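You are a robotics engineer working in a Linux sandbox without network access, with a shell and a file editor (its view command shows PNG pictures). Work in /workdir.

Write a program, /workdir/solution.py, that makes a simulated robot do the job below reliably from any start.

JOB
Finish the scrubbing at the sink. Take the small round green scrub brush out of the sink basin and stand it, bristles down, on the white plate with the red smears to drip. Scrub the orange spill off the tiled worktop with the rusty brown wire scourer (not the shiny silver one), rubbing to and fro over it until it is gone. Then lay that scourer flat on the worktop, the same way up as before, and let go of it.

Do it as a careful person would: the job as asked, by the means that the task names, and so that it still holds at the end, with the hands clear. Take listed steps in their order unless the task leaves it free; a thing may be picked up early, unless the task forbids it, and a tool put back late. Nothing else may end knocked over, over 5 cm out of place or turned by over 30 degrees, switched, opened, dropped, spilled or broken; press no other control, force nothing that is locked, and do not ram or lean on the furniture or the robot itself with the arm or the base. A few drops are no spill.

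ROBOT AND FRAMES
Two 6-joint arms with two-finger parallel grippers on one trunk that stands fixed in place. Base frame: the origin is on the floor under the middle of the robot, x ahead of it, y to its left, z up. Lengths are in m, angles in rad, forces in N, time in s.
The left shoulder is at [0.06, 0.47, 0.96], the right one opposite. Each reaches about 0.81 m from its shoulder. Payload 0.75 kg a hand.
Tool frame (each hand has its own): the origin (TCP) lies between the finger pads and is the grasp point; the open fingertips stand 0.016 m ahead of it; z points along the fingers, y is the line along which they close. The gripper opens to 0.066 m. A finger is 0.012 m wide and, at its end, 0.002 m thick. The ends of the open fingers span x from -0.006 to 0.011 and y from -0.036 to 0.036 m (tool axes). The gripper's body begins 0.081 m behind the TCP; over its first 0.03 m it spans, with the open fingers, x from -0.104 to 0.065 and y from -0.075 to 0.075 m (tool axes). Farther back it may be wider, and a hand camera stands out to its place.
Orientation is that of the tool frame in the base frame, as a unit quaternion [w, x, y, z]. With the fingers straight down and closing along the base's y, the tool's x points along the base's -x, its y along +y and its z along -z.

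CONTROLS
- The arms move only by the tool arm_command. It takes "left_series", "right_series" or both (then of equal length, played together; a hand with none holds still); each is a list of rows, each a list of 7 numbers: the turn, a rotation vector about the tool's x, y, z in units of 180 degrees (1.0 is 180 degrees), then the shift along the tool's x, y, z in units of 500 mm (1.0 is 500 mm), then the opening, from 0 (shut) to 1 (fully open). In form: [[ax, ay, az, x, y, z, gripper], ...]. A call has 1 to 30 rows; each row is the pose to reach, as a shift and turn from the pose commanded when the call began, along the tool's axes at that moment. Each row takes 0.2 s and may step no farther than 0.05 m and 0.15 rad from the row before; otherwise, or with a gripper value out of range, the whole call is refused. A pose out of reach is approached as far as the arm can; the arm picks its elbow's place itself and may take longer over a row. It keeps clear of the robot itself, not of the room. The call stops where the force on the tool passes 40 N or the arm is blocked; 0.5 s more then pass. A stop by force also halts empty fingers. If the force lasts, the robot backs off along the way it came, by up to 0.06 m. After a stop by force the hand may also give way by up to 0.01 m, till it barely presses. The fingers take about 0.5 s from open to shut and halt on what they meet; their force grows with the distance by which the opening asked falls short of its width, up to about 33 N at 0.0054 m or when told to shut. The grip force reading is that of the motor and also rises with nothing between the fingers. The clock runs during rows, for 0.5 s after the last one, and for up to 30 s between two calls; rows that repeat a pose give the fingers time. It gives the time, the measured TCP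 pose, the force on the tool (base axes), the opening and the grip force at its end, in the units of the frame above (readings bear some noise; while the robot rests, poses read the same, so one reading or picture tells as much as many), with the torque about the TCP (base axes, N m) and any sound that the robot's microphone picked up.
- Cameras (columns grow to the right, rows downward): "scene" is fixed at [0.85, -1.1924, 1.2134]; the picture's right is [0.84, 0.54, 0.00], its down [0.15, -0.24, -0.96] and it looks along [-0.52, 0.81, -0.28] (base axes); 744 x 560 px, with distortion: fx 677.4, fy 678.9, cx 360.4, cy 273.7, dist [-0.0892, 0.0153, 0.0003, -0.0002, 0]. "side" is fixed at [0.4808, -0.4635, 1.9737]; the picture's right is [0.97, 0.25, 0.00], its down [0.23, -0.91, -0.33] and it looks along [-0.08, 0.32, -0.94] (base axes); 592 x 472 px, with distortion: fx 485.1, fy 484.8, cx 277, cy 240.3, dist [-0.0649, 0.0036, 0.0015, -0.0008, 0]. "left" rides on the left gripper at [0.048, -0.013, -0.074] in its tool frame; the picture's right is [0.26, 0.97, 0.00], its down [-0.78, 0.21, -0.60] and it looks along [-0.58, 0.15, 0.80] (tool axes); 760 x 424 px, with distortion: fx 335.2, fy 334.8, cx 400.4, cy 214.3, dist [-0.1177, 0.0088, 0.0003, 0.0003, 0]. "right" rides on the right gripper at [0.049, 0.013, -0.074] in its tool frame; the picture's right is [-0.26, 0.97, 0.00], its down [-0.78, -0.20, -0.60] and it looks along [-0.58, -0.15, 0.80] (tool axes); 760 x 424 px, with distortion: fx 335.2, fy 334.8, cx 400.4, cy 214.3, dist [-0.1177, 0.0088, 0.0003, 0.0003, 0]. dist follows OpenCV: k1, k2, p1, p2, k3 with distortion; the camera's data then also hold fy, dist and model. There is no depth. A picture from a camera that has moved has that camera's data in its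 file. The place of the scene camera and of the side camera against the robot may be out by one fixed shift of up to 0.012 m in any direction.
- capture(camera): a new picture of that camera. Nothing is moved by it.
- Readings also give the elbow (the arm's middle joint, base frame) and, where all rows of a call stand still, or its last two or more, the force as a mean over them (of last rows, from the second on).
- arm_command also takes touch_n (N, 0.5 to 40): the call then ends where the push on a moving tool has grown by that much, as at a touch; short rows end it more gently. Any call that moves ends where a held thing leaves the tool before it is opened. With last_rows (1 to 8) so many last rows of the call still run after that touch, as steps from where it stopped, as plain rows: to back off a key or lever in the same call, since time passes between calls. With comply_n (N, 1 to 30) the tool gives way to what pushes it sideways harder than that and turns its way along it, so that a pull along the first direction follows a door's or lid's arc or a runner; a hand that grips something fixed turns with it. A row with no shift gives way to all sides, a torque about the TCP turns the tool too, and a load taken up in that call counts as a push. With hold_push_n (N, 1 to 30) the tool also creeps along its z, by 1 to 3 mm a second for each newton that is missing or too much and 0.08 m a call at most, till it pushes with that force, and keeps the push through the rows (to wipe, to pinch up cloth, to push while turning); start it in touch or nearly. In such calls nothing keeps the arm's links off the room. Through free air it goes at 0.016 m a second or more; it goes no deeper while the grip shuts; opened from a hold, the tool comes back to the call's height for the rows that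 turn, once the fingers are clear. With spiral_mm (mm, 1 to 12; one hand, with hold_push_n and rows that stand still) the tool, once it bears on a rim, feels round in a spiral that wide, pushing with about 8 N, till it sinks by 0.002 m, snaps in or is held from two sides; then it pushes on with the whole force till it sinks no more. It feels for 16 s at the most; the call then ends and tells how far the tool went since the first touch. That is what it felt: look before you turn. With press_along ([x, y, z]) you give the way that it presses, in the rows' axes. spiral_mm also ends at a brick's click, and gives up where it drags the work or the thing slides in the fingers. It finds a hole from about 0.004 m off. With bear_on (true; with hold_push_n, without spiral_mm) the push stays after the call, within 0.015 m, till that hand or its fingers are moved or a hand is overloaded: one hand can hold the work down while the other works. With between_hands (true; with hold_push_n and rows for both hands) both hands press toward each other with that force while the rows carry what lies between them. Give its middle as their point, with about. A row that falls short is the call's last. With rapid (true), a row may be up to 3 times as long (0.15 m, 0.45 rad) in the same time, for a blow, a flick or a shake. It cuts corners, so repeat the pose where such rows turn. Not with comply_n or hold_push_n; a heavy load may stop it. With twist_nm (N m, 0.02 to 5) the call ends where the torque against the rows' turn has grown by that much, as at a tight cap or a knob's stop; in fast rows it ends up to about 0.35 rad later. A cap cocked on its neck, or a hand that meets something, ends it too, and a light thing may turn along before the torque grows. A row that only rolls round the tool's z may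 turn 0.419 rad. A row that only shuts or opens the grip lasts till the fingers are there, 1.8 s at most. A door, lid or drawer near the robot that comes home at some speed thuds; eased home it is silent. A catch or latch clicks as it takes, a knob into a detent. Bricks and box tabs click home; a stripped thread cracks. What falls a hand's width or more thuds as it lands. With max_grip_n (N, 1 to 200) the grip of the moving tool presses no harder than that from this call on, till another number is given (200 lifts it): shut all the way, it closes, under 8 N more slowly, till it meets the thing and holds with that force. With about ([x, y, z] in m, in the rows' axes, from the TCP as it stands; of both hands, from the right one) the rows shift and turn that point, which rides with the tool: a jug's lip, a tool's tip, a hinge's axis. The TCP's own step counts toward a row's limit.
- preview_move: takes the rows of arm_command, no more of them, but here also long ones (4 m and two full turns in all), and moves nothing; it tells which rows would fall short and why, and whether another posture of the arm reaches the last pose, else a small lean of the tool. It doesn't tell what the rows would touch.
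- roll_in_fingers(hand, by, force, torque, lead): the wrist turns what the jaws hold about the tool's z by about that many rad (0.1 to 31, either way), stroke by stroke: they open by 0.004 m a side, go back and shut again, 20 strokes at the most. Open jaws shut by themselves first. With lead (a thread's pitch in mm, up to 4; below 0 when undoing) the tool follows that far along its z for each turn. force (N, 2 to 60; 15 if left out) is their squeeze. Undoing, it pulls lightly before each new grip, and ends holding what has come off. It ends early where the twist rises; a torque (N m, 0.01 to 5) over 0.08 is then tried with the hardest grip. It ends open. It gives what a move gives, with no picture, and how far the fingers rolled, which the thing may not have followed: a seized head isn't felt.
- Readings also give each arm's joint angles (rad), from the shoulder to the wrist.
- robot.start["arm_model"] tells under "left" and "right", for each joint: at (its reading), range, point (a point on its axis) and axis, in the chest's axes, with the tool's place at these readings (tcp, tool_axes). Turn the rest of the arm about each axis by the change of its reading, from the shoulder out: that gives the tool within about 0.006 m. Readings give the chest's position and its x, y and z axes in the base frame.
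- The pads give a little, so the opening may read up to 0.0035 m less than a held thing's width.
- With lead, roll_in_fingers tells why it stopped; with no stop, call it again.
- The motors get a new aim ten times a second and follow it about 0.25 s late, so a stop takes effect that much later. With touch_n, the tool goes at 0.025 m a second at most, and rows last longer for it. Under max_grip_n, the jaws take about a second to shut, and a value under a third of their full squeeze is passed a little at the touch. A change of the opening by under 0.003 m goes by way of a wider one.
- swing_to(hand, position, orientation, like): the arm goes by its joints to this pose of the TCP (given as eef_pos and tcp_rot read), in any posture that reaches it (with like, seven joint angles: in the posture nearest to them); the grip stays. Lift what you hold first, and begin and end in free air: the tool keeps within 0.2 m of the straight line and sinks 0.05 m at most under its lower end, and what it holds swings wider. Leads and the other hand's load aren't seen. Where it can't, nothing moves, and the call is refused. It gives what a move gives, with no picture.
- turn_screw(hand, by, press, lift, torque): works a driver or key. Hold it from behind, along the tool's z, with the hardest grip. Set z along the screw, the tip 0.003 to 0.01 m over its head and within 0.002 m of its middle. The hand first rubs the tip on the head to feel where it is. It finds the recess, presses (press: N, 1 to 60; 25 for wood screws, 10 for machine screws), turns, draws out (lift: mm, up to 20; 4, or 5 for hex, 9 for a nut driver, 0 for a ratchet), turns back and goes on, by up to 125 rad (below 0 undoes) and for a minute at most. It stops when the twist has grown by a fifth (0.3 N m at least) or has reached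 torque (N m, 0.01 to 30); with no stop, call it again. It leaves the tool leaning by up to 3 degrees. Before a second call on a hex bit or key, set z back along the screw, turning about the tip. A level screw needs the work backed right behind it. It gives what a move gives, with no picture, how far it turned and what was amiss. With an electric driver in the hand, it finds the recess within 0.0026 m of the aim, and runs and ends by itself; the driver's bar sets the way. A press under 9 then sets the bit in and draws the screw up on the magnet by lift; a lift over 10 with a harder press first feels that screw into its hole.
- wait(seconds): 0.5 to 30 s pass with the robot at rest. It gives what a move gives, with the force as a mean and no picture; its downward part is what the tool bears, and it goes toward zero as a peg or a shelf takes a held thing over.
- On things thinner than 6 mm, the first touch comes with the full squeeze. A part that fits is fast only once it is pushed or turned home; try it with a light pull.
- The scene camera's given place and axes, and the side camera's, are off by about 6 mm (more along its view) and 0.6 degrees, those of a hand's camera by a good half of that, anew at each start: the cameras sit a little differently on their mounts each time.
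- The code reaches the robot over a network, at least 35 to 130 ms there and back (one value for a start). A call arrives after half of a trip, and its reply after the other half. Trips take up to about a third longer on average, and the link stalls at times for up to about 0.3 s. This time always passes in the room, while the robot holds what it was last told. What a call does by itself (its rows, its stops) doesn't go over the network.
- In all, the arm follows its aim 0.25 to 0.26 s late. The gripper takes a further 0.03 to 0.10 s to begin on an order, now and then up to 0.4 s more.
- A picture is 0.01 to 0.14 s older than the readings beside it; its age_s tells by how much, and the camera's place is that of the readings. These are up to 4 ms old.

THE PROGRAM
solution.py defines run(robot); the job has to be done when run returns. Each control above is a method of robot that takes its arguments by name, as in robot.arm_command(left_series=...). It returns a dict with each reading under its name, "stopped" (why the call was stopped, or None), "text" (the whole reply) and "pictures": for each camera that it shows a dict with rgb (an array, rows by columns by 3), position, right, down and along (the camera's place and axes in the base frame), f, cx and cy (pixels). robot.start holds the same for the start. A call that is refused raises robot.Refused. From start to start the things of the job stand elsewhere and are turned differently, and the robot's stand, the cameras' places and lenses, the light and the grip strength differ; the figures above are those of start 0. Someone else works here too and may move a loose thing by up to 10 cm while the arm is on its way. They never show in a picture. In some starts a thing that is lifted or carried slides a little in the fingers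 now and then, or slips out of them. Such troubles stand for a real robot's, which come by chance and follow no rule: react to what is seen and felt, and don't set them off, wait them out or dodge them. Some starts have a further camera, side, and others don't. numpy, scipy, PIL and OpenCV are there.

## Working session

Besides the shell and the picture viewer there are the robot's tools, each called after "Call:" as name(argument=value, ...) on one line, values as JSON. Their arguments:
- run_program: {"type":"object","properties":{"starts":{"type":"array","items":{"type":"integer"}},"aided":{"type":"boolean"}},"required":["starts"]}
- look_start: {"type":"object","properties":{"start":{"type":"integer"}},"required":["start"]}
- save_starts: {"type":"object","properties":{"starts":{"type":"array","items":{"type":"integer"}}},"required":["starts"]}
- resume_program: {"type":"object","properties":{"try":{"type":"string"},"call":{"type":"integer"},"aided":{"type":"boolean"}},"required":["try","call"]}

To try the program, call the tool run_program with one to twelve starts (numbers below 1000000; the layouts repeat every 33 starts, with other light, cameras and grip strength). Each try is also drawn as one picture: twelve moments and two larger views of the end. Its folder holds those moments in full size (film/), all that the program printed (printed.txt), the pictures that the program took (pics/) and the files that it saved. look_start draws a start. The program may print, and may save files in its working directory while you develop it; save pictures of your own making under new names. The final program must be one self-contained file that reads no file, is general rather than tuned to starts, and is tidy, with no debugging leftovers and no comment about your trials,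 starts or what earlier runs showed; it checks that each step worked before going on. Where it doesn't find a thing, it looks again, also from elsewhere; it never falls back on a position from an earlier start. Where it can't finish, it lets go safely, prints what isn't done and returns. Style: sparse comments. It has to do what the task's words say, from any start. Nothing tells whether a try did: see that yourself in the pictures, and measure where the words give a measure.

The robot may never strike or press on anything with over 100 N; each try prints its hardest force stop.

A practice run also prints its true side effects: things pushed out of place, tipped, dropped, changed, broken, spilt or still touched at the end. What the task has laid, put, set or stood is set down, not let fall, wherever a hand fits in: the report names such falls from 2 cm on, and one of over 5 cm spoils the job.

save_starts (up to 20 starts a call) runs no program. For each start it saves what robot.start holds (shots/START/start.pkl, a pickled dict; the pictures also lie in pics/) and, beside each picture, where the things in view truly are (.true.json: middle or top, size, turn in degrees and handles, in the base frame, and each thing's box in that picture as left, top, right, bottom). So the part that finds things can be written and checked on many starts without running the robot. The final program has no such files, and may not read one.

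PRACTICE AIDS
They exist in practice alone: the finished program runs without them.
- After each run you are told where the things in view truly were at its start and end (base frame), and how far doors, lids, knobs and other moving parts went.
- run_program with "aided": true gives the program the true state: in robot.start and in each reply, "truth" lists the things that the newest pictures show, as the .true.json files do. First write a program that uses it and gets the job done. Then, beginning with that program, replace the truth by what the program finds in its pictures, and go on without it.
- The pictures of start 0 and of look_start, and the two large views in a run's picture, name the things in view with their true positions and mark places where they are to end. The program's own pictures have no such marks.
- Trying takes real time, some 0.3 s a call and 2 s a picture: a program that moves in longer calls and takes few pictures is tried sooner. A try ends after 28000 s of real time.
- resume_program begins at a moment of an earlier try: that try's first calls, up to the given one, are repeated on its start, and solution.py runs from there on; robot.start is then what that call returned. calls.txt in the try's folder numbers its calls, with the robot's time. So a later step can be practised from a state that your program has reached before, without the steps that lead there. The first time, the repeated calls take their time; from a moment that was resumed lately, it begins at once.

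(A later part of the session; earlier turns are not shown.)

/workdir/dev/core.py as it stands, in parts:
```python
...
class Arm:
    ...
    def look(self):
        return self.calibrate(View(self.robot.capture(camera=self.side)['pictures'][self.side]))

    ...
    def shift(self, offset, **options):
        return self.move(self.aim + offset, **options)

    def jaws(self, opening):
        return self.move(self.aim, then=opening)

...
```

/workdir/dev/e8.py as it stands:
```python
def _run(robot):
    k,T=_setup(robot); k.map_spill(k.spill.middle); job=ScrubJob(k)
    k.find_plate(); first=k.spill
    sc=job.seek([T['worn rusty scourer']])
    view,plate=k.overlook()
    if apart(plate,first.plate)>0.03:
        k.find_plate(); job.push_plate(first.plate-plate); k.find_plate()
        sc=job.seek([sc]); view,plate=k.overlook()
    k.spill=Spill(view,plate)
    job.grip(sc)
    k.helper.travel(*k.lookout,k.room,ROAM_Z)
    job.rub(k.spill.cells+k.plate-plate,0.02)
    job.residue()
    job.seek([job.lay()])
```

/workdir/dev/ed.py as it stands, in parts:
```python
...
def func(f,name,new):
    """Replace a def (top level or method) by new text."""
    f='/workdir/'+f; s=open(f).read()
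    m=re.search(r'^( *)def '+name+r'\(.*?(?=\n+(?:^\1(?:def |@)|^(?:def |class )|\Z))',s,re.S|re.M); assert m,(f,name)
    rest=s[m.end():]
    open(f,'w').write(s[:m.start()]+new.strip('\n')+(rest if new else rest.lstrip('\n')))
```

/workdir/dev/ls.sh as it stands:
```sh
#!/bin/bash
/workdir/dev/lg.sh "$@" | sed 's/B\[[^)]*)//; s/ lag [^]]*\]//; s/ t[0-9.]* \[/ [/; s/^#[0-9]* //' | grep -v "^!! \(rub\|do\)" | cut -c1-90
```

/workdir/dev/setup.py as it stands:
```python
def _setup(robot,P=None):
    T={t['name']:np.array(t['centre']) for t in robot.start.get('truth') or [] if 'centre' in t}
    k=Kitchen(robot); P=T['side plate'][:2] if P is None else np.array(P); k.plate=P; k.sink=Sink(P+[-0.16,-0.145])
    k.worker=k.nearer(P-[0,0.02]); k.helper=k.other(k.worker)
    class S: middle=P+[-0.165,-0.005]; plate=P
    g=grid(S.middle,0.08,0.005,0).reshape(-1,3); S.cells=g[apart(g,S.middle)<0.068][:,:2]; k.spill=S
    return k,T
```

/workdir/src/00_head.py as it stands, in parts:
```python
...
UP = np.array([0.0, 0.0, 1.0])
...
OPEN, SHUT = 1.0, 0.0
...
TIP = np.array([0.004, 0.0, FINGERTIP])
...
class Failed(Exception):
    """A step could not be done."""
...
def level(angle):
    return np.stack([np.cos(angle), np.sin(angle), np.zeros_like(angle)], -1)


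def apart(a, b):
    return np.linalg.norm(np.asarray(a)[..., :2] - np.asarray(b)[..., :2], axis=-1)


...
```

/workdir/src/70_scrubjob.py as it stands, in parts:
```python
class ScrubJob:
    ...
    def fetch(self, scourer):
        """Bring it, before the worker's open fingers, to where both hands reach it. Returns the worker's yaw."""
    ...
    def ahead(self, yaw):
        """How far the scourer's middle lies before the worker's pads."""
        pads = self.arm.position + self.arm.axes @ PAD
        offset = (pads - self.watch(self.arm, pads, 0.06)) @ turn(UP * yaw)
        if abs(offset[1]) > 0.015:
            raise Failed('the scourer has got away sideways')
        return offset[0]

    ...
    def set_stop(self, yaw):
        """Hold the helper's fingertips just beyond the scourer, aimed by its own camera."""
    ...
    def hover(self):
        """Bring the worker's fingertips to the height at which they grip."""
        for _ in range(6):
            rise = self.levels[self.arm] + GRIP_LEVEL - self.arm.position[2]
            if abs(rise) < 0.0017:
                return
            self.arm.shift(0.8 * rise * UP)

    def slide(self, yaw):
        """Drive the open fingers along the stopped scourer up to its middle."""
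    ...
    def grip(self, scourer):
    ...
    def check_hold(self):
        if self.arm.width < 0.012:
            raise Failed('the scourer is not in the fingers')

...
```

```bash
cd /workdir; cat src/30_brush.py src/31_white.py src/32_scourer.py src/33_spill.py src/40_plan.py
```

```text
def green_blobs(view):
    red, green, blue = np.moveaxis(blur(view.rgb, 0.8), -1, 0)
    excess = green - np.maximum(red, blue)
    found = []
    for core in blobs(morph((excess > 0.17 * green + 4) & (green > 1.5 * blue), cv2.MORPH_OPEN, 1), 40):
        level = 0.4 * np.median(excess[core])
        found += blobs(morph(core, cv2.MORPH_DILATE, 3) & (excess > level), 30, most=1)
    return found


class Brush:
    """The brush's pose, fitted to the outline of its green cap."""

    CAP = lathe(BRUSH_CAP) * [*BRUSH_HALF, 1] - UP * BRUSH_GRIP_HEIGHT

    def __init__(self, silhouette, floor):
        view = silhouette.view
        guess = silhouette.guess(BRUSH_HALF.mean()) - 0.012 * UP
        height = guess[2] if floor is None else floor + BRUSH_GRIP_HEIGHT
        doubt = 1.0 if floor is None else 0.008 + view.slack * apart(guess, view.pivot)

        def axes(state):
            return turn([state[4], state[5], 0]) @ turn(UP * state[3])

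        def misfit(state):
            return np.r_[silhouette.misfit(self.CAP @ axes(state).T + state[:3]) / silhouette.noise,
                         (state[2] - height) / doubt, state[4:] / view.slack]

        fit = min((least_squares(misfit, np.r_[guess, yaw, 0, 0], x_scale=[0.01, 0.01, 0.01, 1, 0.1, 0.1],
                                 loss='soft_l1', max_nfev=25) for yaw in (0.0, 1.05, 2.1)), key=lambda f: f.cost)
        self.middle, self.yaw, self.axis = fit.x[:3], fit.x[3], axes(fit.x)[:, 2]
        self.foot = self.middle - self.axis * BRUSH_GRIP_HEIGHT
        self.misfit = np.sqrt(np.mean(fit.fun ** 2))
        self.share = silhouette.share


def find_brush(view, floor=None):
    silhouettes = [Silhouette(view, blob) for blob in green_blobs(view)]
    fits = [Brush(silhouette, floor) for silhouette in silhouettes if silhouette.share > 0.35]
    return min((fit for fit in fits if fit.misfit < 0.9), key=lambda fit: fit.misfit / fit.share, default=None)
def grid(middle, half, cell, z):
    """Points of a level square."""
    steps = np.arange(-half, half + cell / 2, cell)
    x, y = np.meshgrid(middle[0] + steps, middle[1] + steps, indexing='ij')
    return np.stack([x, y, np.full_like(x, z)], -1)


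def logs(view):
    return np.log(blur(view.rgb, 0.8) + 8)


class WhiteEdge:
    """The level outline of a white thing, as points with outward normals."""

    def __init__(self, points, normals, z, inner):
        self.points, self.normals = np.c_[points, np.full(len(points), z)], np.c_[normals, np.zeros(len(points))]
        self.inner = np.c_[inner, np.full(len(inner), z)]

    def search(self, view, guess, reach):
        """The place near the guess where the outline best parts white from darker."""
        band = 0.013
        places = grid(guess, reach, 0.008, 0).reshape(-1, 1, 3)
        whiteness = logs(view).min(-1)
        top = np.percentile(whiteness[~view.hidden], 98)
        whiteness[view.hidden] = np.nan
        within = view.sample(whiteness, places + self.points - band * self.normals)
        without = view.sample(whiteness, places + self.points + band * self.normals)
        inner = view.sample(whiteness, places + self.inner)
        steps = np.where((within > 0) & (without > 0), np.clip((within - without) / 0.12 - 0.3, -1, 1), 0)
        dark = np.where(inner > 0, np.clip((top - inner - 0.15) / 0.3, 0, 1), 0)
        return places[np.argmax(steps.mean(1) - dark.mean(1)), 0]

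    def locate(self, view, guess, reach):
        """Its place (x, y) and the share of its outline that was seen there."""
        offsets = np.linspace(-0.024, 0.024, 49)
        whiteness = logs(view).min(-1)
        whiteness[morph(view.hidden, cv2.MORPH_DILATE, 4)] = np.nan
        state, share = np.r_[self.search(view, guess, reach)[:2], np.zeros(4)], 0.0

        def apparent(state):
            true = self.points + [state[0], state[1], state[2]]
            return view.pivot + (true - view.pivot) @ turn(state[3:]).T

        for spread in (0.02, 0.01, 0.005):
            points = apparent(state)
            profile = view.sample(whiteness, points[:, None] + self.normals[:, None] * offsets[:, None])
            profile[profile < 2] = np.nan
            drop = np.nan_to_num(profile[:, :-4] - profile[:, 4:])
            pick = np.argmax(np.sqrt(np.maximum(drop, 0)) * np.exp(-0.5 * (offsets[2:-2] / spread) ** 2), axis=1)
            seen = drop[np.arange(len(pick)), pick] > 0.06
            if seen.sum() < 8:
                return state[:2], 0.0
            edge = points + self.normals * offsets[2:-2][pick, None]
            fit = least_squares(lambda s: np.r_[((apparent(s) - edge) * self.normals).sum(1)[seen] / 0.002,
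                                                s[2] / 0.003, s[3:] / view.slack * 1.5],
                                state, loss='cauchy', f_scale=1.5, x_scale=0.01)
            state, share = fit.x, (np.abs(fit.fun[:-4]) < 1.5).sum() / len(points)
        return state[:2], share


def plate_edge():
    ring = heading(np.linspace(0, 2 * np.pi, 60, endpoint=False))
    return WhiteEdge(ring * PLATE_RADIUS, ring, WORKTOP_Z + PLATE_HEIGHT, np.r_[ring[::4] * 0.075, ring[::8] * 0.04])


def sink_edge():
    radius = 0.03
    run, arc = np.arange(radius, 0.3, 0.01)[:, None], heading(np.linspace(np.pi / 2, np.pi, 8))
    points = np.r_[run * [1, 0], arc * radius + [radius, -radius], run * [0, -1]]
    normals = np.r_[np.tile([0, 1], (len(run), 1)), arc, np.tile([-1, 0], (len(run), 1))]
    return WhiteEdge(points, normals, RIM_Z - 0.004, (points - 0.025 * normals)[::3])
def ring_mean(values, weights, inner, outer):
    """Weighted mean over a ring round each cell, and the share of the ring that has weight."""
    steps = np.arange(-int(outer), int(outer) + 1)
    radius = np.hypot(*np.meshgrid(steps, steps))
    kernel = ((radius >= inner) & (radius <= outer)).astype(np.float32)
    total, share = (cv2.filter2D(np.float32(image), -1, kernel / kernel.sum(), borderType=cv2.BORDER_CONSTANT)
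                    for image in (values * weights, weights))
    return total / np.maximum(share, 0.05), share


class Wire:
    """Where a picture shows dark, wiry, rust-coloured discs of the scourer's size."""

    CELL = 0.003

    def __init__(self, view, points):
        colour, self.shade = logs(view), np.log(view.rgb.mean(-1) + 25)
        self.grain = np.clip(blur(np.abs(blur(self.shade, 0.7) - blur(self.shade, 2.2)), 2) / 0.025 - 0.5, 0, 1)
        self.clear = ~morph(view.hidden, cv2.MORPH_DILATE, 4)
        seen = view.sample(self.clear, points) > 0.99
        layers = [view.sample(image, points) for image in (self.shade, self.grain, colour[..., 0] - colour[..., 2])]
        (self.dark, share), (wiry, _), (rust, _) = (
            ring_mean(layer, seen, 0.012 / self.CELL, 0.033 / self.CELL) for layer in layers)
        (self.light, around), (rough, _) = (
            ring_mean(layer, seen, 0.046 / self.CELL, 0.06 / self.CELL) for layer in layers[:2])
        self.score = (wiry - 0.7 * rough) * np.clip((rust - 0.08) / 0.14, 0, 1) * (share > 0.6) * (around > 0.3)


def find_scourer(view, guess, reach):
    """Its middle, seen from above, or None."""
    points = grid(guess, reach + 0.05, Wire.CELL, SCOURER_Z)
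    wire = Wire(view, points)
    score = wire.score * np.clip((wire.light - wire.dark) / 0.45, 0, 1.3) * (apart(points, guess) < reach)
    best = np.unravel_index(np.argmax(score), score.shape)
    if score[best] < 0.45:
        return None
    body = np.minimum(wire.grain, np.clip((wire.light[best] - blur(wire.shade, 1.5)) / 0.3, 0, 1))
    return centre_scourer(view, np.where(wire.clear, body, np.nan), points[best])


def sight_scourer(view, guess):
    """The guess, moved sideways to where a low camera sees the scourer, or None."""
    sight = unit(guess - view.position)
    across = unit(np.cross(UP, sight))
    upward = np.cross(sight, across) * np.hypot(sight[2], 0.5 * apart(sight, UP))
    offsets = grid([0, 0], 0.1, Wire.CELL, 0)
    score = Wire(view, guess + offsets @ [across, upward, sight]).score * (np.abs(offsets).max(-1) < 0.05)
    if score.max() < 0.3:
        return None
    return guess + across * offsets[score > 0.9 * score.max(), 0].mean()


def centre_scourer(view, wire, middle):
    """Refine its middle from where the wire ends along each spoke."""
    spokes, radii = heading(np.linspace(0, 2 * np.pi, 60, endpoint=False)), np.arange(0.026, 0.056, 0.0005)
    for _ in range(2):
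        profile = view.sample(wire + 1, middle + np.c_[spokes, np.zeros(60)][:, None] * radii[:, None]) - 1
        blind = ~(profile >= 0)
        ends = np.cumsum(np.where(blind, 0, profile - 0.5), axis=1).argmax(1)
        usable = ~(blind & (radii < radii[ends, None] + 0.003)).any(1)
        if usable.sum() < 25:
            break
        slant = (middle - view.position)[:2] / (view.position - middle)[2]
        expected = np.hypot(SCOURER_RADIUS, 0.02 * (spokes @ slant))
        fit = least_squares(lambda s: np.r_[(expected + s[2] + spokes @ s[:2] - radii[ends])[usable], s[2]],
                            np.zeros(3), loss='cauchy', f_scale=0.0015)
        middle = middle + [fit.x[0], fit.x[1], 0]
    return middle
def yellow_map(view, points):
    """How yellow the worktop is at a grid of points, and where that was seen."""
    colour = logs(view)
    yellow = view.sample(colour[..., 1] - colour[..., 2], points)
    red = view.sample(colour[..., 0] - colour[..., 1], points)
    seen = view.sample(~morph(view.hidden, cv2.MORPH_DILATE, 4), points) > 0.99
    return np.where(seen, np.minimum(blur(yellow, 0.7), 3 * red), 0), seen


class Spill:
    """The broadest patch of orange on the worktop near the plate."""

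    CELL = 0.002

    def __init__(self, view, plate):
        self.plate = plate
        self.points = grid(plate, 0.28, self.CELL, WORKTOP_Z)
        yellow, seen = yellow_map(view, self.points)
        body = cv2.erode(cv2.medianBlur(yellow, 5), disc(0.018 / self.CELL), borderValue=0)
        peak = np.unravel_index(np.argmax(body), body.shape)
        distance = apart(self.points, self.points[peak])
        self.surround = (distance > 0.09) & (distance < 0.16)
        tiles = np.median(np.r_[0, yellow[seen & self.surround]])
        self.contrast = np.median(yellow[distance < 0.018]) - tiles
        wet = morph(yellow > tiles + 0.5 * self.contrast, cv2.MORPH_OPEN, 1)
        self.wet = next((blob for blob in blobs(wet, 1) if blob[peak]), distance < 0.018)
        self.cells = self.points[self.wet][:, :2]
        self.middle = self.cells.mean(0)
        self.whole = seen[morph(self.wet, cv2.MORPH_DILATE, 4)].all()

    def residue(self, view):
        """The places in and round it that are still orange; thinned, it is paler."""
        yellow, seen = yellow_map(view, self.points)
        tiles = np.median(np.r_[0, yellow[seen & self.surround]])
        wet = morph(yellow > tiles + 0.28 * self.contrast, cv2.MORPH_OPEN, 1)
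        return self.points[wet & morph(self.wet, cv2.MORPH_DILATE, 0.01 / self.CELL)][:, :2]
class Sink:
    """The sink with its tap and the worktop round it."""

    def __init__(self, corner):
        self.corner = np.array(corner[:2])
        self.spout = SPOUT + at_height(corner, 0)
        self.ledge = at_height(self.corner + LEDGE, RIM_Z)

    def inside(self, points):
        """How far inside the basin's walls."""
        taper = 0.015 * np.clip((RIM_Z - points[..., 2]) / (RIM_Z - BASIN_Z), 0, 1)
        return -box_distance(points, self.corner + BASIN_MIDDLE, BASIN_HALF, 0.06) - taper

    def margin(self, places):
        """How far places on the worktop lie from its front edge and from the sink."""
        x, y = np.moveaxis(places[..., :2] - self.corner, -1, 0)
        step = np.hypot(np.maximum(x - FRONT_STEP[0], 0), np.maximum(y - FRONT_STEP[1], 0))
        return np.minimum(np.minimum(x - FRONT_EDGE, y), step)

    def distance(self, points):
        inside, above = self.inside(points), points[..., 2] - RIM_Z
        walls = np.hypot(np.maximum(inside, 0), np.maximum(above, 0)) + np.minimum(np.maximum(inside, above), 0)
        arch = np.clip(points, self.spout, self.spout + [0.22, 0, 0.2])
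        stem = np.clip(points, self.spout + [0.21, -0.12, -0.25], self.spout + [0.22, 0, 0])
        tap = np.minimum(np.linalg.norm(points - arch, axis=-1), np.linalg.norm(points - stem, axis=-1)) - 0.03
        return np.minimum(np.minimum(walls, tap), points[..., 2] - BASIN_Z)


def brush_width(angle):
    """Across a line turned by angle from the brush's short axis."""
    return 2 * np.hypot(BRUSH_HALF[0] * np.sin(angle), BRUSH_HALF[1] * np.cos(angle))


def plan_brush_grip(arm, sink, foot, brush_yaw, goal):
    """The best (cost, tool axes, turn about the vertical) to take a standing brush to the goal."""
    grip, goal_grip = foot + UP * BRUSH_GRIP_HEIGHT, goal + UP * BRUSH_GRIP_HEIGHT
    swivels = np.radians(np.arange(-120, 121, 5))
    yaws, goal_yaws = arm.bearing(foot) + swivels, arm.bearing(goal) + swivels
    best = (np.inf, None, None)
    for tilt, lean in itertools.product(np.radians(np.arange(-30, 51, 5)), np.radians(np.arange(-15, 16, 5))):
        axes = attitude(goal_yaws, tilt, lean)
        usable = arm.reaches(goal_grip, axes) & arm.reaches(goal_grip + 0.03 * UP, axes)
        if not usable.any():
            continue
        goal_yaw = goal_yaws[usable][np.argmin(np.abs(swivels[usable]))]
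        axes = attitude(yaws, tilt, lean)
        stations = [grip - back * axes[..., 2] for back in (0.0, 0.06)]
        gap = np.min([arm.clearance(station, axes, sink.distance) for station in stations], axis=0)
        reached = np.all([arm.reaches(station, axes) for station in stations], axis=0)
        cost = ((brush_width(yaws - brush_yaw) - 2 * BRUSH_HALF[1]) / 0.001 + (lean / 0.13) ** 2
                + (np.maximum(0.035 - gap, 0) / 0.011) ** 2 + ((tilt - 0.3) / 0.55) ** 2 + (swivels / 1.6) ** 2)
        cost[~reached | (gap < 0.002)] = np.inf
        pick = np.argmin(cost)
        if cost[pick] < best[0]:
            best = (cost[pick], axes[pick], goal_yaw - yaws[pick])
    return best


def plan_meeting(holder, helper, sink, plate, near):
    """A place for the scourer that both hands reach from opposite sides, and the heading from helper to holder."""
    places = grid(plate - [0.15, 0], 0.3, 0.01, SCOURER_Z).reshape(-1, 3)
    places = places[(sink.margin(places) > 0.05) & (apart(places, plate) > PLATE_RADIUS + 0.055), None]
    swivels = np.arange(-0.6, 0.61, 0.1)
    yaws = helper.bearing(places.T).T + swivels
    stop, aside, back = attitude(yaws, STOP_TILT), attitude(yaws, -ASIDE_TILT), level(yaws)
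    tips, gripped = places - STOP_GAP * back, places - 0.03 * back
    reached = (holder.reaches(places + 0.045 * back + 0.04 * UP, attitude(yaws))
               & holder.reaches(gripped, attitude(yaws)) & holder.reaches(gripped - 0.06 * aside[..., 2], aside)
               & helper.reaches(tips - stop @ TIP, stop) & helper.reaches(gripped - stop @ TIP, stop))
    stretch = np.linalg.norm(helper.posture(gripped - stop @ TIP, stop)[1] - helper.shoulder, axis=-1)
    margin = np.minimum(sink.margin(places), sink.margin(gripped))
    gap = np.minimum(apart(places + 0.03 * back, plate), apart(places - 0.04 * back, plate)) - PLATE_RADIUS
    cost = (apart(places, near) / 0.05 + ((swivels + 0.15 * holder.outward) / 0.5) ** 2
            + (np.maximum(0.08 - margin, 0) / 0.01) ** 2 + (np.maximum(stretch - 0.55, 0) / 0.02) ** 2
            + (np.maximum(0.075 - gap, 0) / 0.01) ** 2)
    best = np.unravel_index(np.argmin(np.where(reached, cost, np.inf)), cost.shape)
    if not reached[best]:
        raise Failed('there is no place for the scourer that both hands reach')
    return places[best[0], 0], yaws[best]


def plan_push(arms, start, goal, standoff, keep_off):
    """The arm, its yaw and the way back from the thing, to push it along with the open fingers."""
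    course = np.arctan2(*(start - goal)[1::-1])
    options = []
    for arm, aside, flip in itertools.product(arms, np.arange(-0.7, 0.71, 0.1), (0, np.pi)):
        back, yaw = level(course + aside), course + aside + flip
        ends = [at_height(end, WORKTOP_Z + 0.04) + standoff * back for end in (start, goal)]
        attitudes = [arm.upright(end, yaw) for end in ends]
        if all(arm.reaches(end, axes) for end, axes in zip(ends, attitudes)):
            slope = max(apart(axes[:, 2], UP) for axes in attitudes)
            crowding = sum(max(PLATE_RADIUS + 0.06 - apart(end, place), 0) for end in ends for place in keep_off)
            options.append(((aside / 0.5) ** 2 + flip + (slope / 0.15) ** 2 + crowding / 0.005, arm, yaw, back))
    if not options:
        raise Failed('neither hand can get behind the thing')
    return min(options, key=lambda option: option[0])[1:]


def skirt(places, plate, gap):
    """The places, moved out where needed to keep that gap from the plate's rim."""
    return plate + unit(places - plate) * np.maximum(apart(places, plate), PLATE_RADIUS + gap)[..., None]


def plan_lanes(arm, cells, sink, plate, gap):
    """Lanes over the cells. They curve round the shoulder, since the arm then keeps its height."""
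    cells = cells + unit(cells - plate) * np.clip(PLATE_RADIUS + 0.045 - apart(cells, plate), 0, 0.012)[:, None]
    radii, angles = apart(cells, arm.shoulder), arm.bearing(cells.T)
    for radius in np.linspace(radii.min(), radii.max(), int(np.ptp(radii) / 0.02) + 2):
        lane = angles[np.abs(radii - radius) < 0.015]
        if len(lane):
            middle, half = (lane.min() + lane.max()) / 2, max(np.ptp(lane) / 2, 0.03 / radius)
            arc = arm.shoulder[:2] + radius * heading(middle + np.linspace(-half, half, 60))
            arc = arc[(sink.margin(arc) > 0.005) & (arc[:, 1] > sink.corner[1] + 0.04)
                      & (apart(arc, plate) > PLATE_RADIUS + gap)]
            if len(arc) > 5:
                arc = max(np.split(arc, 1 + np.flatnonzero(apart(arc[1:], arc[:-1]) > 0.02)), key=len)
                arc = arc[np.linspace(0, len(arc) - 1, int(apart(arc[0], arc[-1]) / 0.027) + 2).astype(int)]
                yield arc if apart(arc[0], plate) > apart(arc[-1], plate) else arc[::-1]
```

```bash
cd /workdir; cat src/50_kitchen.py src/60_brushjob.py src/90_run.py; cat dev/lq.sh dev/build.sh dev/v.py
```

```text
class Kitchen:
    """The two arms, and where they have found the sink, the plate and the spill."""

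    def __init__(self, robot):
        self.robot = robot
        self.left, self.right = Arm(robot, 'left'), Arm(robot, 'right')
        self.worker = self.helper = None
        self.sink = self.plate = self.spill = self.lookout = None

    def room(self, points):
        if self.sink is None:
            return np.minimum(points[..., 2] - RIM_Z, np.maximum(0.58 - points[..., 0], 1.12 - points[..., 2]))
        return self.sink.distance(points)

    def fixed_views(self):
        for camera in ('side', 'scene'):
            if camera in self.robot.start['pictures']:
                yield View(self.robot.capture(camera=camera)['pictures'][camera])

    def other(self, arm):
        return self.right if arm is self.left else self.left

    def nearer(self, place):
        return min((self.left, self.right), key=lambda arm: apart(arm.shoulder, place))

    def park(self, arm):
        place = at_height(arm.shoulder + [0.25, 0, 0], 1.08)
        if apart(arm.position, place) > 0.03:
            arm.travel(place, attitude(0), self.room, ROAM_Z)

    def make_way(self, arm):
        other = self.other(arm)
        if other.outward * (other.shoulder[1] - other.position[1]) > 0.05:
            self.park(other)

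    def look_at(self, arm, point, distance, lowest=ROAM_Z):
        pose = arm.viewpoint(point, distance, self.room, lowest, 0.47)
        self.make_way(arm)
        arm.travel(*pose, self.room, lowest)
        return arm.look()

    def seek_white(self, arm, edge, guesses, distance, name):
        for guess in guesses:
            for _ in range(3):
                view = self.look_at(arm, at_height(guess, RIM_Z), distance)
                place, share = edge.locate(view, guess, 0.3)
                if share > 0.45 and apart(place, guess) < 0.05:
                    return place, view
                if share < 0.2:
                    break
                guess = place
        raise Failed(f'the {name} was not found')

    def find_sink(self, guesses, distance):
        corner, view = self.seek_white(self.right, sink_edge(), guesses, distance, 'sink')
        self.sink = Sink(corner)
        return view

    def find_plate(self):
        guesses = self.plate + np.array([[0, 0], [-0.08, 0.05], [0, -0.08]])
        self.plate, view = self.seek_white(self.worker, plate_edge(), guesses, 0.24, 'plate')
        return view

    def overlook(self):
        """The helper's picture from its lookout, and where the plate seems to be in it."""
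        for rise in (0.0, 0.04):
            position, axes = self.lookout
            self.helper.travel(position - rise * axes[:, 2], axes, self.room, ROAM_Z)
            view = self.helper.look()
            view.hidden |= self.worker.cover(view)
            plate, share = plate_edge().locate(view, self.plate, 0.15)
            if share > 0.25:
                return view, plate
        raise Failed('the plate is not in sight')

    def survey(self):
        self.park(self.left)
        ahead = np.array([[0.42, -0.1], [0.42, -0.3], [0.42, 0.1]])
        hints = (sink_edge().locate(view, ahead[0], 0.35)[0] for view in self.fixed_views())
        view = self.find_sink(itertools.chain(hints, ahead), 0.3)
        self.plate, _ = plate_edge().locate(view, self.sink.corner + [0.15, 0.2], 0.3)
        self.worker = self.nearer(self.plate - [0, 0.02])
        self.helper = self.other(self.worker)
        self.map_spill(Spill(view, self.plate).middle)

    def map_spill(self, guess):
        for place in (guess, self.plate - [0.15, 0], self.plate + [0, 0.15]):
            def room(points):
                return np.minimum(self.room(points), np.minimum(apart(points, place), apart(points, self.plate)) - 0.12)

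            between = at_height((place + self.plate) / 2, WORKTOP_Z)
            self.lookout = self.helper.viewpoint(between, 0.38, room, 1.09, 0.7)
            self.make_way(self.helper)
            view, self.plate = self.overlook()
            self.spill = Spill(view, self.plate)
            if self.spill.contrast > 0.08 and self.spill.whole:
                return
        raise Failed('the spill was not found')
class BrushJob:
    """From the basin to the plate, by way of the sink's corner where one grip can't do it."""

    def __init__(self, kitchen):
        self.kitchen = kitchen

    def hints(self):
        sink = self.kitchen.sink
        for view in self.kitchen.fixed_views():
            for blob in green_blobs(view):
                point = view.on_plane(np.argwhere(blob).mean(0)[::-1], BASIN_Z + 0.04)[0]
                if sink.inside(point) > -0.03:
                    yield point
        for quarter in ([-1, 1], [1, 1], [-1, -1], [1, -1]):
            yield at_height(sink.corner + BASIN_MIDDLE + 0.5 * BASIN_HALF * quarter, BASIN_Z + 0.04)
        for offset in ([0, 0], [-0.15, -0.1], [-0.1, 0.15]):
            yield at_height(self.kitchen.plate + offset, WORKTOP_Z + 0.04)

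    def seek(self, expected):
        kitchen = self.kitchen
        for point in itertools.chain(expected, self.hints()):
            deep = point[2] < WORKTOP_Z
            try:
                view = kitchen.look_at(kitchen.right if deep else kitchen.worker, point, 0.36 if deep else 0.24,
                                       CARRY_Z if deep else ROAM_Z)
            except Failed:
                continue
            brush = find_brush(view, BASIN_Z) or find_brush(view, WELL_Z)
            if brush is not None:
                return brush
        raise Failed('the brush was not found')

    def choose(self, brush):
        """The arm to take it with, and whether it goes straight to the plate."""
        kitchen = self.kitchen
        well = at_height(kitchen.plate, WELL_Z)
        direct = plan_brush_grip(kitchen.worker, kitchen.sink, brush.foot, brush.yaw, well)[0]
        relayed = plan_brush_grip(kitchen.right, kitchen.sink, brush.foot, brush.yaw, kitchen.sink.ledge)[0]
        if direct < relayed + 3 or (brush.foot[2] > WORKTOP_Z - 0.05 and np.isfinite(direct)):
            return kitchen.worker, True
        return kitchen.right, False

    def pick(self, arm, brush, goal):
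        """Returns the tool axes in which to set it down."""
        kitchen = self.kitchen
        floor = BASIN_Z if brush.foot[2] < WORKTOP_Z - 0.05 else WELL_Z
        kitchen.make_way(arm)
        for _ in range(3):
            _, axes, swivel = plan_brush_grip(arm, kitchen.sink, brush.foot, brush.yaw, goal)
            if axes is None:
                raise Failed('the brush is out of reach')
            arm.travel(brush.middle - axes @ (PAD + [-0.015, 0, 0.085]), axes, kitchen.room, CARRY_Z)
            for back in (0.055, 0.036, 0.0):
                seen = find_brush(arm.look(), floor)
                if seen is None:
                    raise Failed('the brush is no longer where it was')
                moved, brush = apart(seen.foot, brush.foot) > 0.03, seen
                if moved:
                    break
                arm.settle(brush.middle - axes @ (PAD + [0, 0, back]), axes)
            else:
                arm.jaws(SHUT)
                self.check_hold(arm)
                return turn(UP * swivel) @ axes
        raise Failed('the brush keeps moving')

    def check_hold(self, arm):
        if arm.width < 0.048:
            raise Failed('the brush is not in the fingers')

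    def carry(self, arm, goal, axes):
        grip = goal + UP * BRUSH_GRIP_HEIGHT - axes @ PAD
        arm.travel(at_height(grip, CARRY_Z), axes, self.kitchen.room, CARRY_Z)
        self.check_hold(arm)
        arm.settle(grip + 0.028 * UP, axes, 0.004)
        self.check_hold(arm)

    def centre_over_plate(self, arm, axes):
        kitchen = self.kitchen
        for _ in range(3):
            view, plate = kitchen.overlook()
            view.hidden &= ~arm.cover(view)
            held = arm.position + arm.axes @ PAD
            brush = find_brush(view, held[2] - BRUSH_GRIP_HEIGHT)
            offset = plate - (held if brush is None else brush.middle)[:2]
            if np.linalg.norm(offset) < 0.012:
                return
            kitchen.plate = held[:2] + offset
            self.carry(arm, at_height(kitchen.plate, WELL_Z), axes)

    def put(self, arm, floor):
        arm.look()
        landed = arm.touch_down(floor + BRUSH_GRIP_HEIGHT)
        self.check_hold(arm)
        if not landed:
            raise Failed('the brush met nothing to stand on')
        self.let_go(arm)

    def let_go(self, arm):
        arm.jaws(OPEN)
        arm.shift(-arm.aim_axes[:, 2] * 0.07, step=0.012)

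    def stands(self):
        view = self.kitchen.find_plate()
        brush = find_brush(view, WELL_Z)
        return brush is not None and apart(brush.foot, self.kitchen.plate) < 0.04

    def do(self):
        kitchen, expected = self.kitchen, []
        for _ in range(7):
            brush = self.seek(expected)
            arm, direct = self.choose(brush)
            goal = at_height(kitchen.plate, WELL_Z) if direct else kitchen.sink.ledge
            try:
                expected = [brush.middle]
                axes = self.pick(arm, brush, goal)
                expected = []
                self.carry(arm, goal, axes)
                expected = [goal + UP * BRUSH_GRIP_HEIGHT]
                if direct:
                    self.centre_over_plate(arm, axes)
                self.put(arm, goal[2])
            except Failed as trouble:
                print(f'Trying again: {trouble}.')
                self.let_go(arm)
                continue
            if direct and self.stands():
                return
        raise Failed('the brush would not stand on the plate')
def run(robot):
    kitchen = Kitchen(robot)
    kitchen.survey()
    BrushJob(kitchen).do()
    ScrubJob(kitchen).do()
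    kitchen.park(kitchen.helper)
    kitchen.park(kitchen.worker)
#!/bin/bash
/workdir/dev/ls.sh "$@" | grep -v "== find_scourer\|^>> ahead\|^>> land\|^>> clear_stop\|== herd\|== fetch" | sed "s/{'touch_n': \([0-9]*\)} row [0-9]*: touch/T\1/; s/{'then': [.0-9]*}//" | awk '/^pic/{sub(/^pic /,""); printf " | %s", $0; next} /== ahead/{sub(/ *== ahead/,"A"); printf " %s", $0; next} {printf "\n%s", $0}' | sed 's/  */ /g'; echo
#!/bin/bash
# usage: build.sh [extra files appended]
cd /workdir
python3 - "$@" <<'P'
import glob,sys
core='\n\n\n'.join(open(f).read().strip('\n') for f in sorted(glob.glob('src/*.py')))+'\n'
open('dev/core.py','w').write(core)
open('solution.py','w').write(core+''.join('\n\n'+open(f).read() for f in sys.argv[1:]))
P
python3 -m py_compile solution.py
import sys,glob
from common import *
fs=[f for n in sys.argv[3:] for f in sorted(glob.glob(f'/workdir/runs/{n}*.png')+glob.glob(f'/workdir/runs/{n}*.jpg'))]
mont([cv2.imread(f)[...,::-1] for f in fs],int(sys.argv[1]),'/workdir/dev/m1.jpg',float(sys.argv[2]),[f.split('start')[1].split('/')[0]+':'+os.path.basename(f)[:-4] for f in fs])
```

```bash
cd /workdir; for s in 9 32 4 1; do echo "=== $s"; dev/lq.sh 027_start$s '>> set_stop'; done
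```

```text
=== 9

>> set_stop 1.07 | left S[.352 .22 .923] A .01479
r n23 [.3081 .1396 .9679] <y61 t54 l-0> Fz 1.1 w .0659 .1 | right S[.352 .219 .925]
 == sight_scourer [.33 .2411 .9205]
>> lower_tips [.3036 .1929 .9205] .016
r n2 [.2992 .1828 .9583] <y61 t55 l-0> Fz -.7 w .0221 .1 
r n1 [.3 .1838 .9516] <y61 t54 l-0> Fz 1.1 w .0221 .1 
r n3 [.3 .1858 .9369] <y61 t55 l0> Fz 4.8 w .0221 .1 
r n1 [.2999 .1856 .9307] <y61 t55 l0> Fz 4.2 w .0221 .0 
>> slide 1.07 | left S[.353 .219 .925] A .01448
l n3 [.3559 .231 .9278] <y61 t0 l-0> Fz -3.4 w .0659 .0 | left S[.346 .208 .927] A .01335
l n3 [.3512 .2214 .9275] <y61 t0 l-0> Fz -.9 w .0659 .1 | left S[.346 .204 .926] A .003525
l n2 [.3497 .2154 .9272] <y62 t0 l-0> Fz -2.6 w .0659 .0 | left S[.346 .202 .926] A .0005234
l n1 [.3475 .2121 .9266] <y62 t0 l-0> Fz -3.1 w .0659 .0 | left S[.345 .2 .925] A -.002312 | right S[.345 .2 .925]
r n5 [.2769 .1418 .962] <y61 t54 l-0> Fz -3.4 w .0659 .0 | left S[.339 .192 .926] A .01267
!! grip the scourer did not stay between the fingers
=== 32

>> set_stop -.7145 | right S[.347 -.009 .921] A .02512
l n17 [.278 .0546 .9718] <y-41 t54 l-1> Fz .9 w .066 .1 | left S[.347 -.008 .921]
 == sight_scourer [.3716 .0178 .9205]
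>> lower_tips [.3301 .0539 .9205] .016
l n2 [.3223 .0634 .9607] <y-41 t54 l-0> Fz 1.9 w .0221 .1 
l n1 [.3243 .0601 .9538] <y-41 t55 l-0> Fz 2.3 w .0221 .0 
l n3 [.3258 .0564 .936] <y-41 t55 l-1> Fz 4.5 w .0221 .0 
l n1 [.3257 .0563 .931] <y-41 t55 l-0> Fz 3.7 w .0221 .0 
>> slide -.7145 | right S[.347 -.008 .921] A .02528
r n4 [.3549 -.0195 .9279] <y-41 t0 l-1> Fz -4.7 w .066 .1 | right S[.334 .001 .92] A .02185
r n4 [.3432 -.0078 .9276] <y-41 t1 l-1> Fz -5.5 w .066 .1 | right S[.325 .008 .921] A .0154
r n4 [.3308 .0016 .9265] <y-41 t1 l-1> Fz -5.3 w .066 .1 | right S[.323 .008 .92] A -.0007395 | left S[.323 .008 .92]
l n5 [.2884 .09 .968] <y-41 t55 l-1> Fz -4.4 w .066 .1 | right S[.317 .016 .921] A .009814
!! grip the scourer did not stay between the fingers
=== 4

>> set_stop 1.119 | left S[.334 .262 .921] A .01976
r n24 [.2911 .1754 .9638] <y64 t54 l-1> Fz -2.0 w .0659 .1 | right S[.334 .262 .921]
 == sight_scourer [.3456 .2561 .9205]
>> lower_tips [.3216 .2066 .9205] .016
r n2 [.3163 .1975 .9539] <y64 t54 l-1> Fz -2.1 w .0214 .0 
r n3 [.3168 .1989 .9372] <y64 t54 l-1> Fz 5.4 w .0214 .0 
r n1 [.3177 .1989 .9318] <y64 t54 l-1> Fz 6.3 w .0214 .1 
>> slide 1.119 | left S[.334 .262 .921] A .01949
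l n4 [.3342 .2687 .926] <y64 t0 l-1> Fz -1.4 w .0659 .1 | left S[.325 .247 .921] A .0192
l n4 [.3275 .2538 .9239] <y64 t0 l-1> Fz -2.7 w .0659 .1 | left S[.321 .241 .92] A .008654
l n2 [.3241 .2466 .9235] <y64 t1 l-1> Fz -2.6 w .0659 .1 | left S[.321 .239 .92] A .002377
l n1 [.3229 .2439 .9233] <y65 t1 l-1> Fz -1.9 w .0659 .1 | left S[.321 .238 .92] A -.0006319 | right S[.321 .238 .92]
r n5 [.2984 .1531 .961] <y64 t54 l-1> Fz -1.3 w .0659 .1 | left S[.316 .227 .921] A .01302
!! grip the scourer did not stay between the fingers
=== 1

>> set_stop 1.026 | left S[.382 .203 .921] A .01814
r n22 [.3331 .1195 .972] <y59 t54 l0> Fz 1.3 w .0659 .1 | right S[.381 .203 .921]
 == sight_scourer [.3979 .1954 .9205]
>> lower_tips [.3693 .1484 .9205] .016
r n2 [.3641 .1361 .9617] <y59 t55 l0> Fz -1.6 w .0219 .1 
r n1 [.3653 .1382 .9515] <y59 t54 l-0> Fz .0 w .0219 .2 
r n2 [.3658 .1418 .9371] <y59 t55 l-0> Fz 4.8 w .0219 .1 
r n1 [.3657 .1428 .9319] <y59 t55 l-0> Fz 5.2 w .0219 .1 
>> slide 1.026 | left S[.381 .203 .921] A .01829
l n4 [.3843 .2104 .926] <y59 t-0 l-0> Fz -2.5 w .0659 .1 | left S[.374 .193 .921] A .0144
l n3 [.3782 .2004 .9259] <y59 t0 l-1> Fz -1.7 w .0659 .1 | left S[.371 .189 .921] A .006506
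l n2 [.3743 .1937 .9247] <y59 t0 l-0> Fz -2.0 w .0659 .1 | left S[.37 .188 .92] A -.001471 | right S[.37 .188 .92]
r n5 [.3404 .0991 .9628] <y58 t54 l-0> Fz -2.8 w .0659 .1 | left S[.364 .178 .92] A .0127
!! grip the scourer did not stay between the fingers
```

```bash
cd /workdir/dev; ls ../runs/027_start4/pics | tail -12; cat last.py; ls ../runs | tail -30
```

```text
038_left.json
038_left.png
040_left.json
040_left.png
042_left.json
042_left.png
044_left.json
044_left.png
045_right.json
045_right.png
048_left.json
048_left.png
import sys,glob
from common import *
x0,y0,x1,y1=map(int,sys.argv[3].split(','))
n=int(sys.argv[1])
fs=[f for p in sys.argv[4:] for f in sorted(glob.glob(f'/workdir/runs/{p}*.png'))[-n:]]
mont([np.ascontiguousarray((255*(cv2.imread(f)[y0:y1,x0:x1,::-1]/255)**0.7).astype(np.uint8)) for f in fs],n,'/workdir/dev/m1.jpg',float(sys.argv[2]),[f.split('start')[1].split('/')[0]+':'+os.path.basename(f)[:3] for f in fs])
016_start22
016_start9
017_start9
018_start9
019_start9
020_start9
021_start32
021_start9
022_start22
022_start32
022_start4
022_start9
023_start22
023_start9
024_start15
024_start32
024_start4
024_start9
025_start15
025_start32
025_start4
025_start9
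026_start15
026_start32
026_start4
026_start9
027_start1
027_start32
027_start4
027_start9
```

```bash
cd /workdir/dev; python3 last.py 4 0.9 150,0,650,424 027_start4/pics/ 027_start9/pics/
```

```text
(no output)
```

View /workdir/dev/m1.jpg

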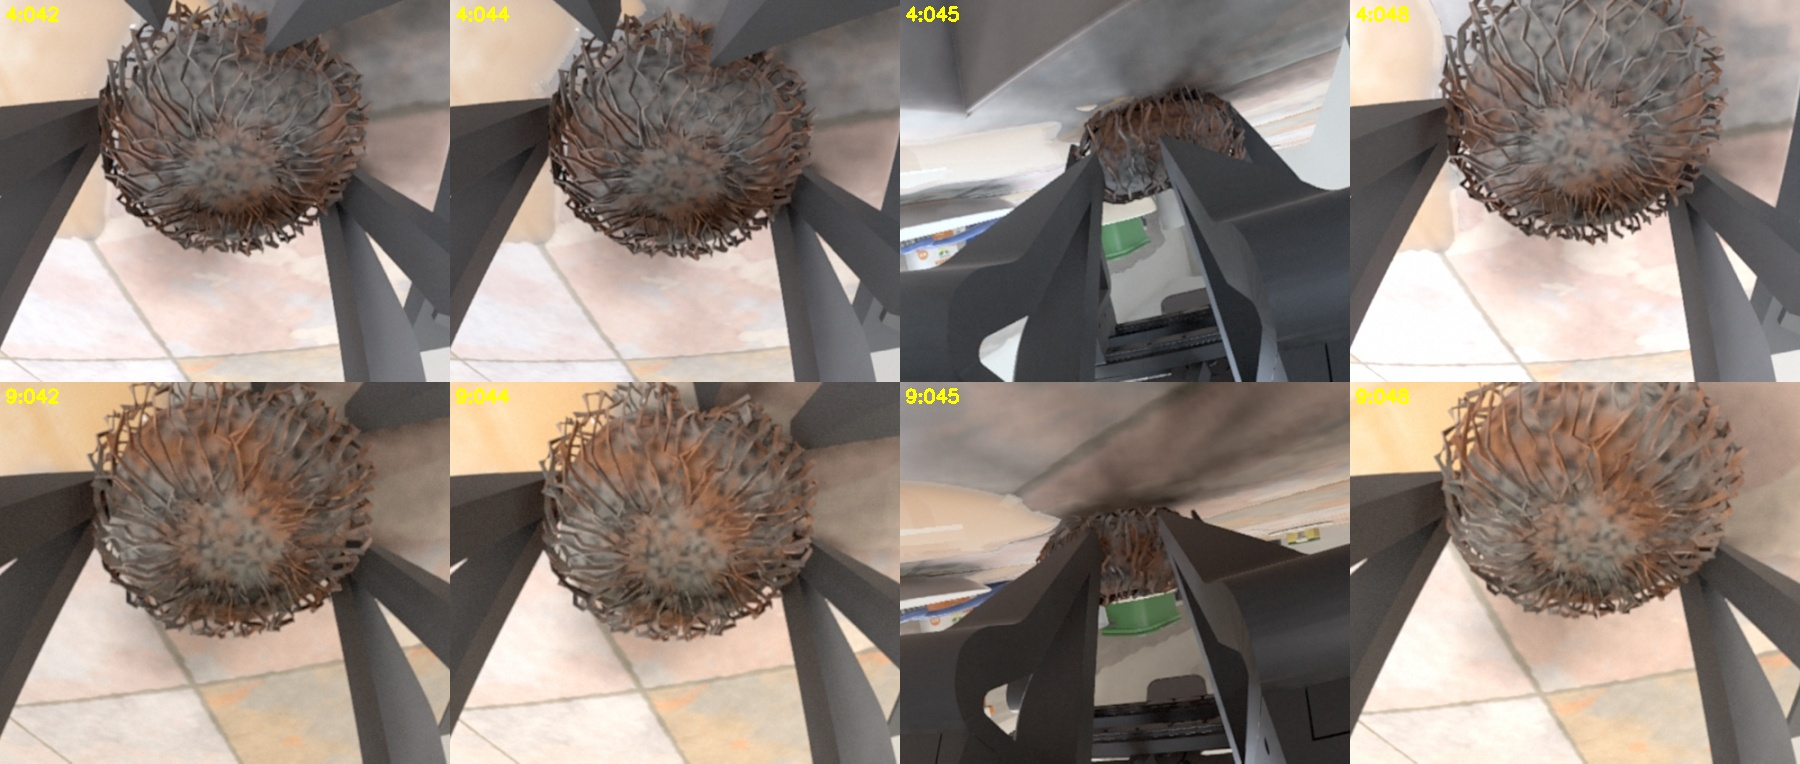

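```bash
cd /workdir/dev; cat ed.py; PYTHONPATH=. python3 - <<'P'
from ed import *
f='70_scrubjob.py'
func(f,'slide','''    def slide(self, yaw):
        """Drive the open fingers along the stopped scourer till they stay at its middle when eased off."""
        arm, start = self.arm, self.arm.aim
        for depth in (0.008, 0.013, 0.018):
            while (left := self.ahead(yaw) + depth) > 0.001:
                if apart(arm.aim, start) > 0.1:
                    raise Failed('the scourer was not stopped')
                if left - depth > 0.017:
                    self.hover()
                arm.shift(-np.clip(0.8 * left + 0.002, 0.004, 0.018) * level(yaw), step=0.005)
            self.helper.look()
            arm.shift(0.03 * level(yaw), step=0.01)
            if self.ahead(yaw) < 0.005:
                return
        raise Failed('the scourer did not stay between the fingers')
''')
func(f,'grip','''    def grip(self, scourer):
        arm, helper = self.arm, self.helper
        yaw = self.fetch(scourer)
        self.hover()
        self.set_stop(yaw)
        self.slide(yaw)
        helper.look()
        self.meeting = arm.position - 0.03 * level(yaw), helper.position + helper.axes @ TIP, yaw
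        helper.shift(0.04 * UP - 0.05 * level(yaw), step=0.015, then=OPEN)
        self.hover()
        self.ahead(yaw)
        arm.jaws(SHUT)
        arm.look()
        helper.look()
        self.check_hold()
''')
P
cd /workdir; dev/build.sh dev/dbg.py dev/setup.py dev/e8.py
```

```text
import re
def sub(f,a,b):
    f='/workdir/'+f; s=open(f).read(); assert a in s,(f,a); open(f,'w').write(s.replace(a,b,1))
def func(f,name,new):
    """Replace a def (top level or method) by new text."""
    f='/workdir/'+f; s=open(f).read()
    m=re.search(r'^( *)def '+name+r'\(.*?(?=\n+(?:^\1(?:def |@)|^(?:def |class )|\Z))',s,re.S|re.M); assert m,(f,name)
    rest=s[m.end():]
    open(f,'w').write(s[:m.start()]+new.strip('\n')+(rest if new else rest.lstrip('\n')))Traceback (most recent call last):
  File "<stdin>", line 3, in <module>
  File "/workdir/dev/ed.py", line 6, in func
    f='/workdir/'+f; s=open(f).read()
                       ~~~~^^^
FileNotFoundError: [Errno 2] No such file or directory: '/workdir/70_scrubjob.py'
```

Call:
run_program(starts=[9,32,4,1], aided=true)

```text
start 9: the program ran to its end; ended at 50 s after 39 calls; force stops 0; side effects: old scourer is still touched; picture: runs/028_start9/film.png
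truly, at the start (base frame, m): palm scrub brush middle [0.501, -0.174, 0.723], turned 27.0 degrees; side plate middle [0.55, 0.12, 0.913], turned -90.0 degrees; worn rusty scourer middle [0.382, 0.295, 0.92], turned 27.0 degrees; cereal bowl middle [0.6, 0.5, 0.937], turned -90.0 degrees; dish brush middle [0.685, 0.275, 0.923], turned -86.0 degrees; top drawer middle [0.552, 0.32, 0.767], slid to 0.0 (shut 0.0, open 0.64); mug middle [0.785, 0.33, 0.95], turned -120.0 degrees; tumbler middle [0.76, 0.46, 0.949], turned -90.0 degrees; steel scourer middle [0.78, 0.17, 0.92], turned -90.0 degrees
truly, at the end (base frame, m): palm scrub brush middle [0.501, -0.174, 0.723], turned 27.0 degrees; side plate middle [0.55, 0.12, 0.913], turned -90.0 degrees; worn rusty scourer middle [0.334, 0.186, 0.921]; tiled worktop top [0.62, 0.77, 0.903], turned -90.0 degrees; top drawer middle [0.552, 0.32, 0.767], slid to 0.0 (shut 0.0, open 0.64); dish brush middle [0.685, 0.275, 0.923], turned -86.0 degrees; second drawer middle [0.552, 0.32, 0.614], slid to 0.0 (shut 0.0, open 0.64); cereal bowl middle [0.6, 0.5, 0.937], turned -90.0 degrees; steel scourer middle [0.78, 0.17, 0.92], turned -90.0 degrees
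truly, parts that move: top drawer slides from 0 (shut) to 640 (open) mm: 0 at the start, 0 to 0 on the way, 0 at the end; cream cleanser flip lid turns from 0 (shut) to 150 (open) degrees: -0 at the start, -0 to -0 on the way, -0 at the end; second drawer slides from 0 (shut) to 640 (open) mm: 0 at the start, 0 to 0 on the way, 0 at the end

real 106 s; failures: ['the scourer did not stay between the fingers']

start 32: the program ran to its end; ended at 150 s after 102 calls; force stops 0; side effects: none; picture: runs/028_start32/film.png
truly, at the start (base frame, m): palm scrub brush middle [0.649, -0.415, 0.723], turned 32.0 degrees; side plate middle [0.55, -0.08, 0.913], turned -90.0 degrees; worn rusty scourer middle [0.393, 0.157, 0.92], turned 139.0 degrees; tiled worktop top [0.62, 0.57, 0.903], turned -90.0 degrees; top drawer middle [0.552, 0.12, 0.767], slid to 0.0 (shut 0.0, open 0.64); cereal bowl middle [0.6, 0.3, 0.937], turned -90.0 degrees; dish brush middle [0.685, 0.075, 0.923], turned -86.0 degrees
truly, at the end (base frame, m): palm scrub brush middle [0.649, -0.415, 0.723], turned 32.0 degrees; side plate middle [0.55, -0.08, 0.913], turned -90.0 degrees; worn rusty scourer middle [0.323, 0.005, 0.92]; tiled worktop top [0.62, 0.57, 0.903], turned -90.0 degrees; rubber sink stopper middle [0.37, 0.55, 0.917], turned -90.0 degrees; sponge middle [0.4, 0.75, 0.919], turned -90.0 degrees; cereal bowl middle [0.6, 0.3, 0.937], turned -90.0 degrees
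truly, parts that move: top drawer slides from 0 (shut) to 640 (open) mm: 0 at the start, 0 to 0 on the way, 0 at the end; cream cleanser flip lid turns from 0 (shut) to 150 (open) degrees: -0 at the start, -0 to -0 on the way, -0 at the end
real 379 s; failures: []

start 4: the program ran to its end; ended at 56 s after 39 calls; force stops 0; side effects: old scourer is still touched; picture: runs/028_start4/film.png
truly, at the start (base frame, m): palm scrub brush middle [0.526, -0.195, 0.723], turned -39.0 degrees; side plate middle [0.55, 0.22, 0.913], turned -90.0 degrees; worn rusty scourer middle [0.429, 0.398, 0.92], turned -95.0 degrees; cereal bowl middle [0.6, 0.6, 0.937], turned -90.0 degrees; dish brush middle [0.685, 0.375, 0.923], turned -86.0 degrees; top drawer middle [0.552, 0.42, 0.767], slid to 0.0 (shut 0.0, open 0.64)
truly, at the end (base frame, m): palm scrub brush middle [0.526, -0.195, 0.723], turned -39.0 degrees; side plate middle [0.55, 0.22, 0.913], turned -90.0 degrees; worn rusty scourer middle [0.307, 0.213, 0.921]; tiled worktop top [0.62, 0.87, 0.903], turned -90.0 degrees; top drawer middle [0.552, 0.42, 0.767], slid to 0.0 (shut 0.0, open 0.64); dish brush middle [0.685, 0.375, 0.923], turned -86.0 degrees; second drawer middle [0.552, 0.42, 0.614], slid to 0.0 (shut 0.0, open 0.64)
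truly, parts that move: top drawer slides from 0 (shut) to 640 (open) mm: 0 at the start, 0 to 0 on the way, 0 at the end; cream cleanser flip lid turns from 0 (shut) to 150 (open) degrees: -0 at the start, -0 to -0 on the way, -0 at the end; spray bottle trigger turns from 0 (shut) to 20 (open) degrees: -0 at the start, -0 to -0 on the way, -0 at the end; second drawer slides from 0 (shut) to 640 (open) mm: 0 at the start, 0 to 0 on the way, 0 at the end

real 118 s; failures: ['the scourer did not stay between the fingers']

start 1: the program ran to its end; ended at 52 s after 38 calls; force stops 0; side effects: old scourer is still touched; picture: runs/028_start1/film.png
truly, at the start (base frame, m): palm scrub brush middle [0.659, -0.24, 0.723], turned 67.0 degrees; side plate middle [0.55, 0.12, 0.913], turned -90.0 degrees; worn rusty scourer middle [0.476, 0.303, 0.92], turned 50.0 degrees; tiled worktop top [0.62, 0.77, 0.903], turned -90.0 degrees; dish brush middle [0.685, 0.275, 0.923], turned -86.0 degrees; top drawer middle [0.552, 0.32, 0.767], slid to 0.0 (shut 0.0, open 0.64)
truly, at the end (base frame, m): palm scrub brush middle [0.659, -0.24, 0.723], turned 67.0 degrees; side plate middle [0.55, 0.12, 0.913], turned -90.0 degrees; worn rusty scourer middle [0.369, 0.165, 0.92]; tiled worktop top [0.62, 0.77, 0.903], turned -90.0 degrees; top drawer middle [0.552, 0.32, 0.767], slid to 0.0 (shut 0.0, open 0.64); dish brush middle [0.685, 0.275, 0.923], turned -86.0 degrees; second drawer middle [0.552, 0.32, 0.614], slid to 0.0 (shut 0.0, open 0.64); cereal bowl middle [0.6, 0.5, 0.937], turned -90.0 degrees; steel scourer middle [0.78, 0.17, 0.92], turned -90.0 degrees; mug middle [0.785, 0.33, 0.95], turned -120.0 degrees
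truly, parts that move: top drawer slides from 0 (shut) to 640 (open) mm: 0 at the start, 0 to 0 on the way, 0 at the end; cream cleanser flip lid turns from 0 (shut) to 150 (open) degrees: -0 at the start, -0 to -0 on the way, -0 at the end; second drawer slides from 0 (shut) to 640 (open) mm: 0 at the start, 0 to 0 on the way, 0 at the end

real 111 s; failures: ['the scourer did not stay between the fingers']
```

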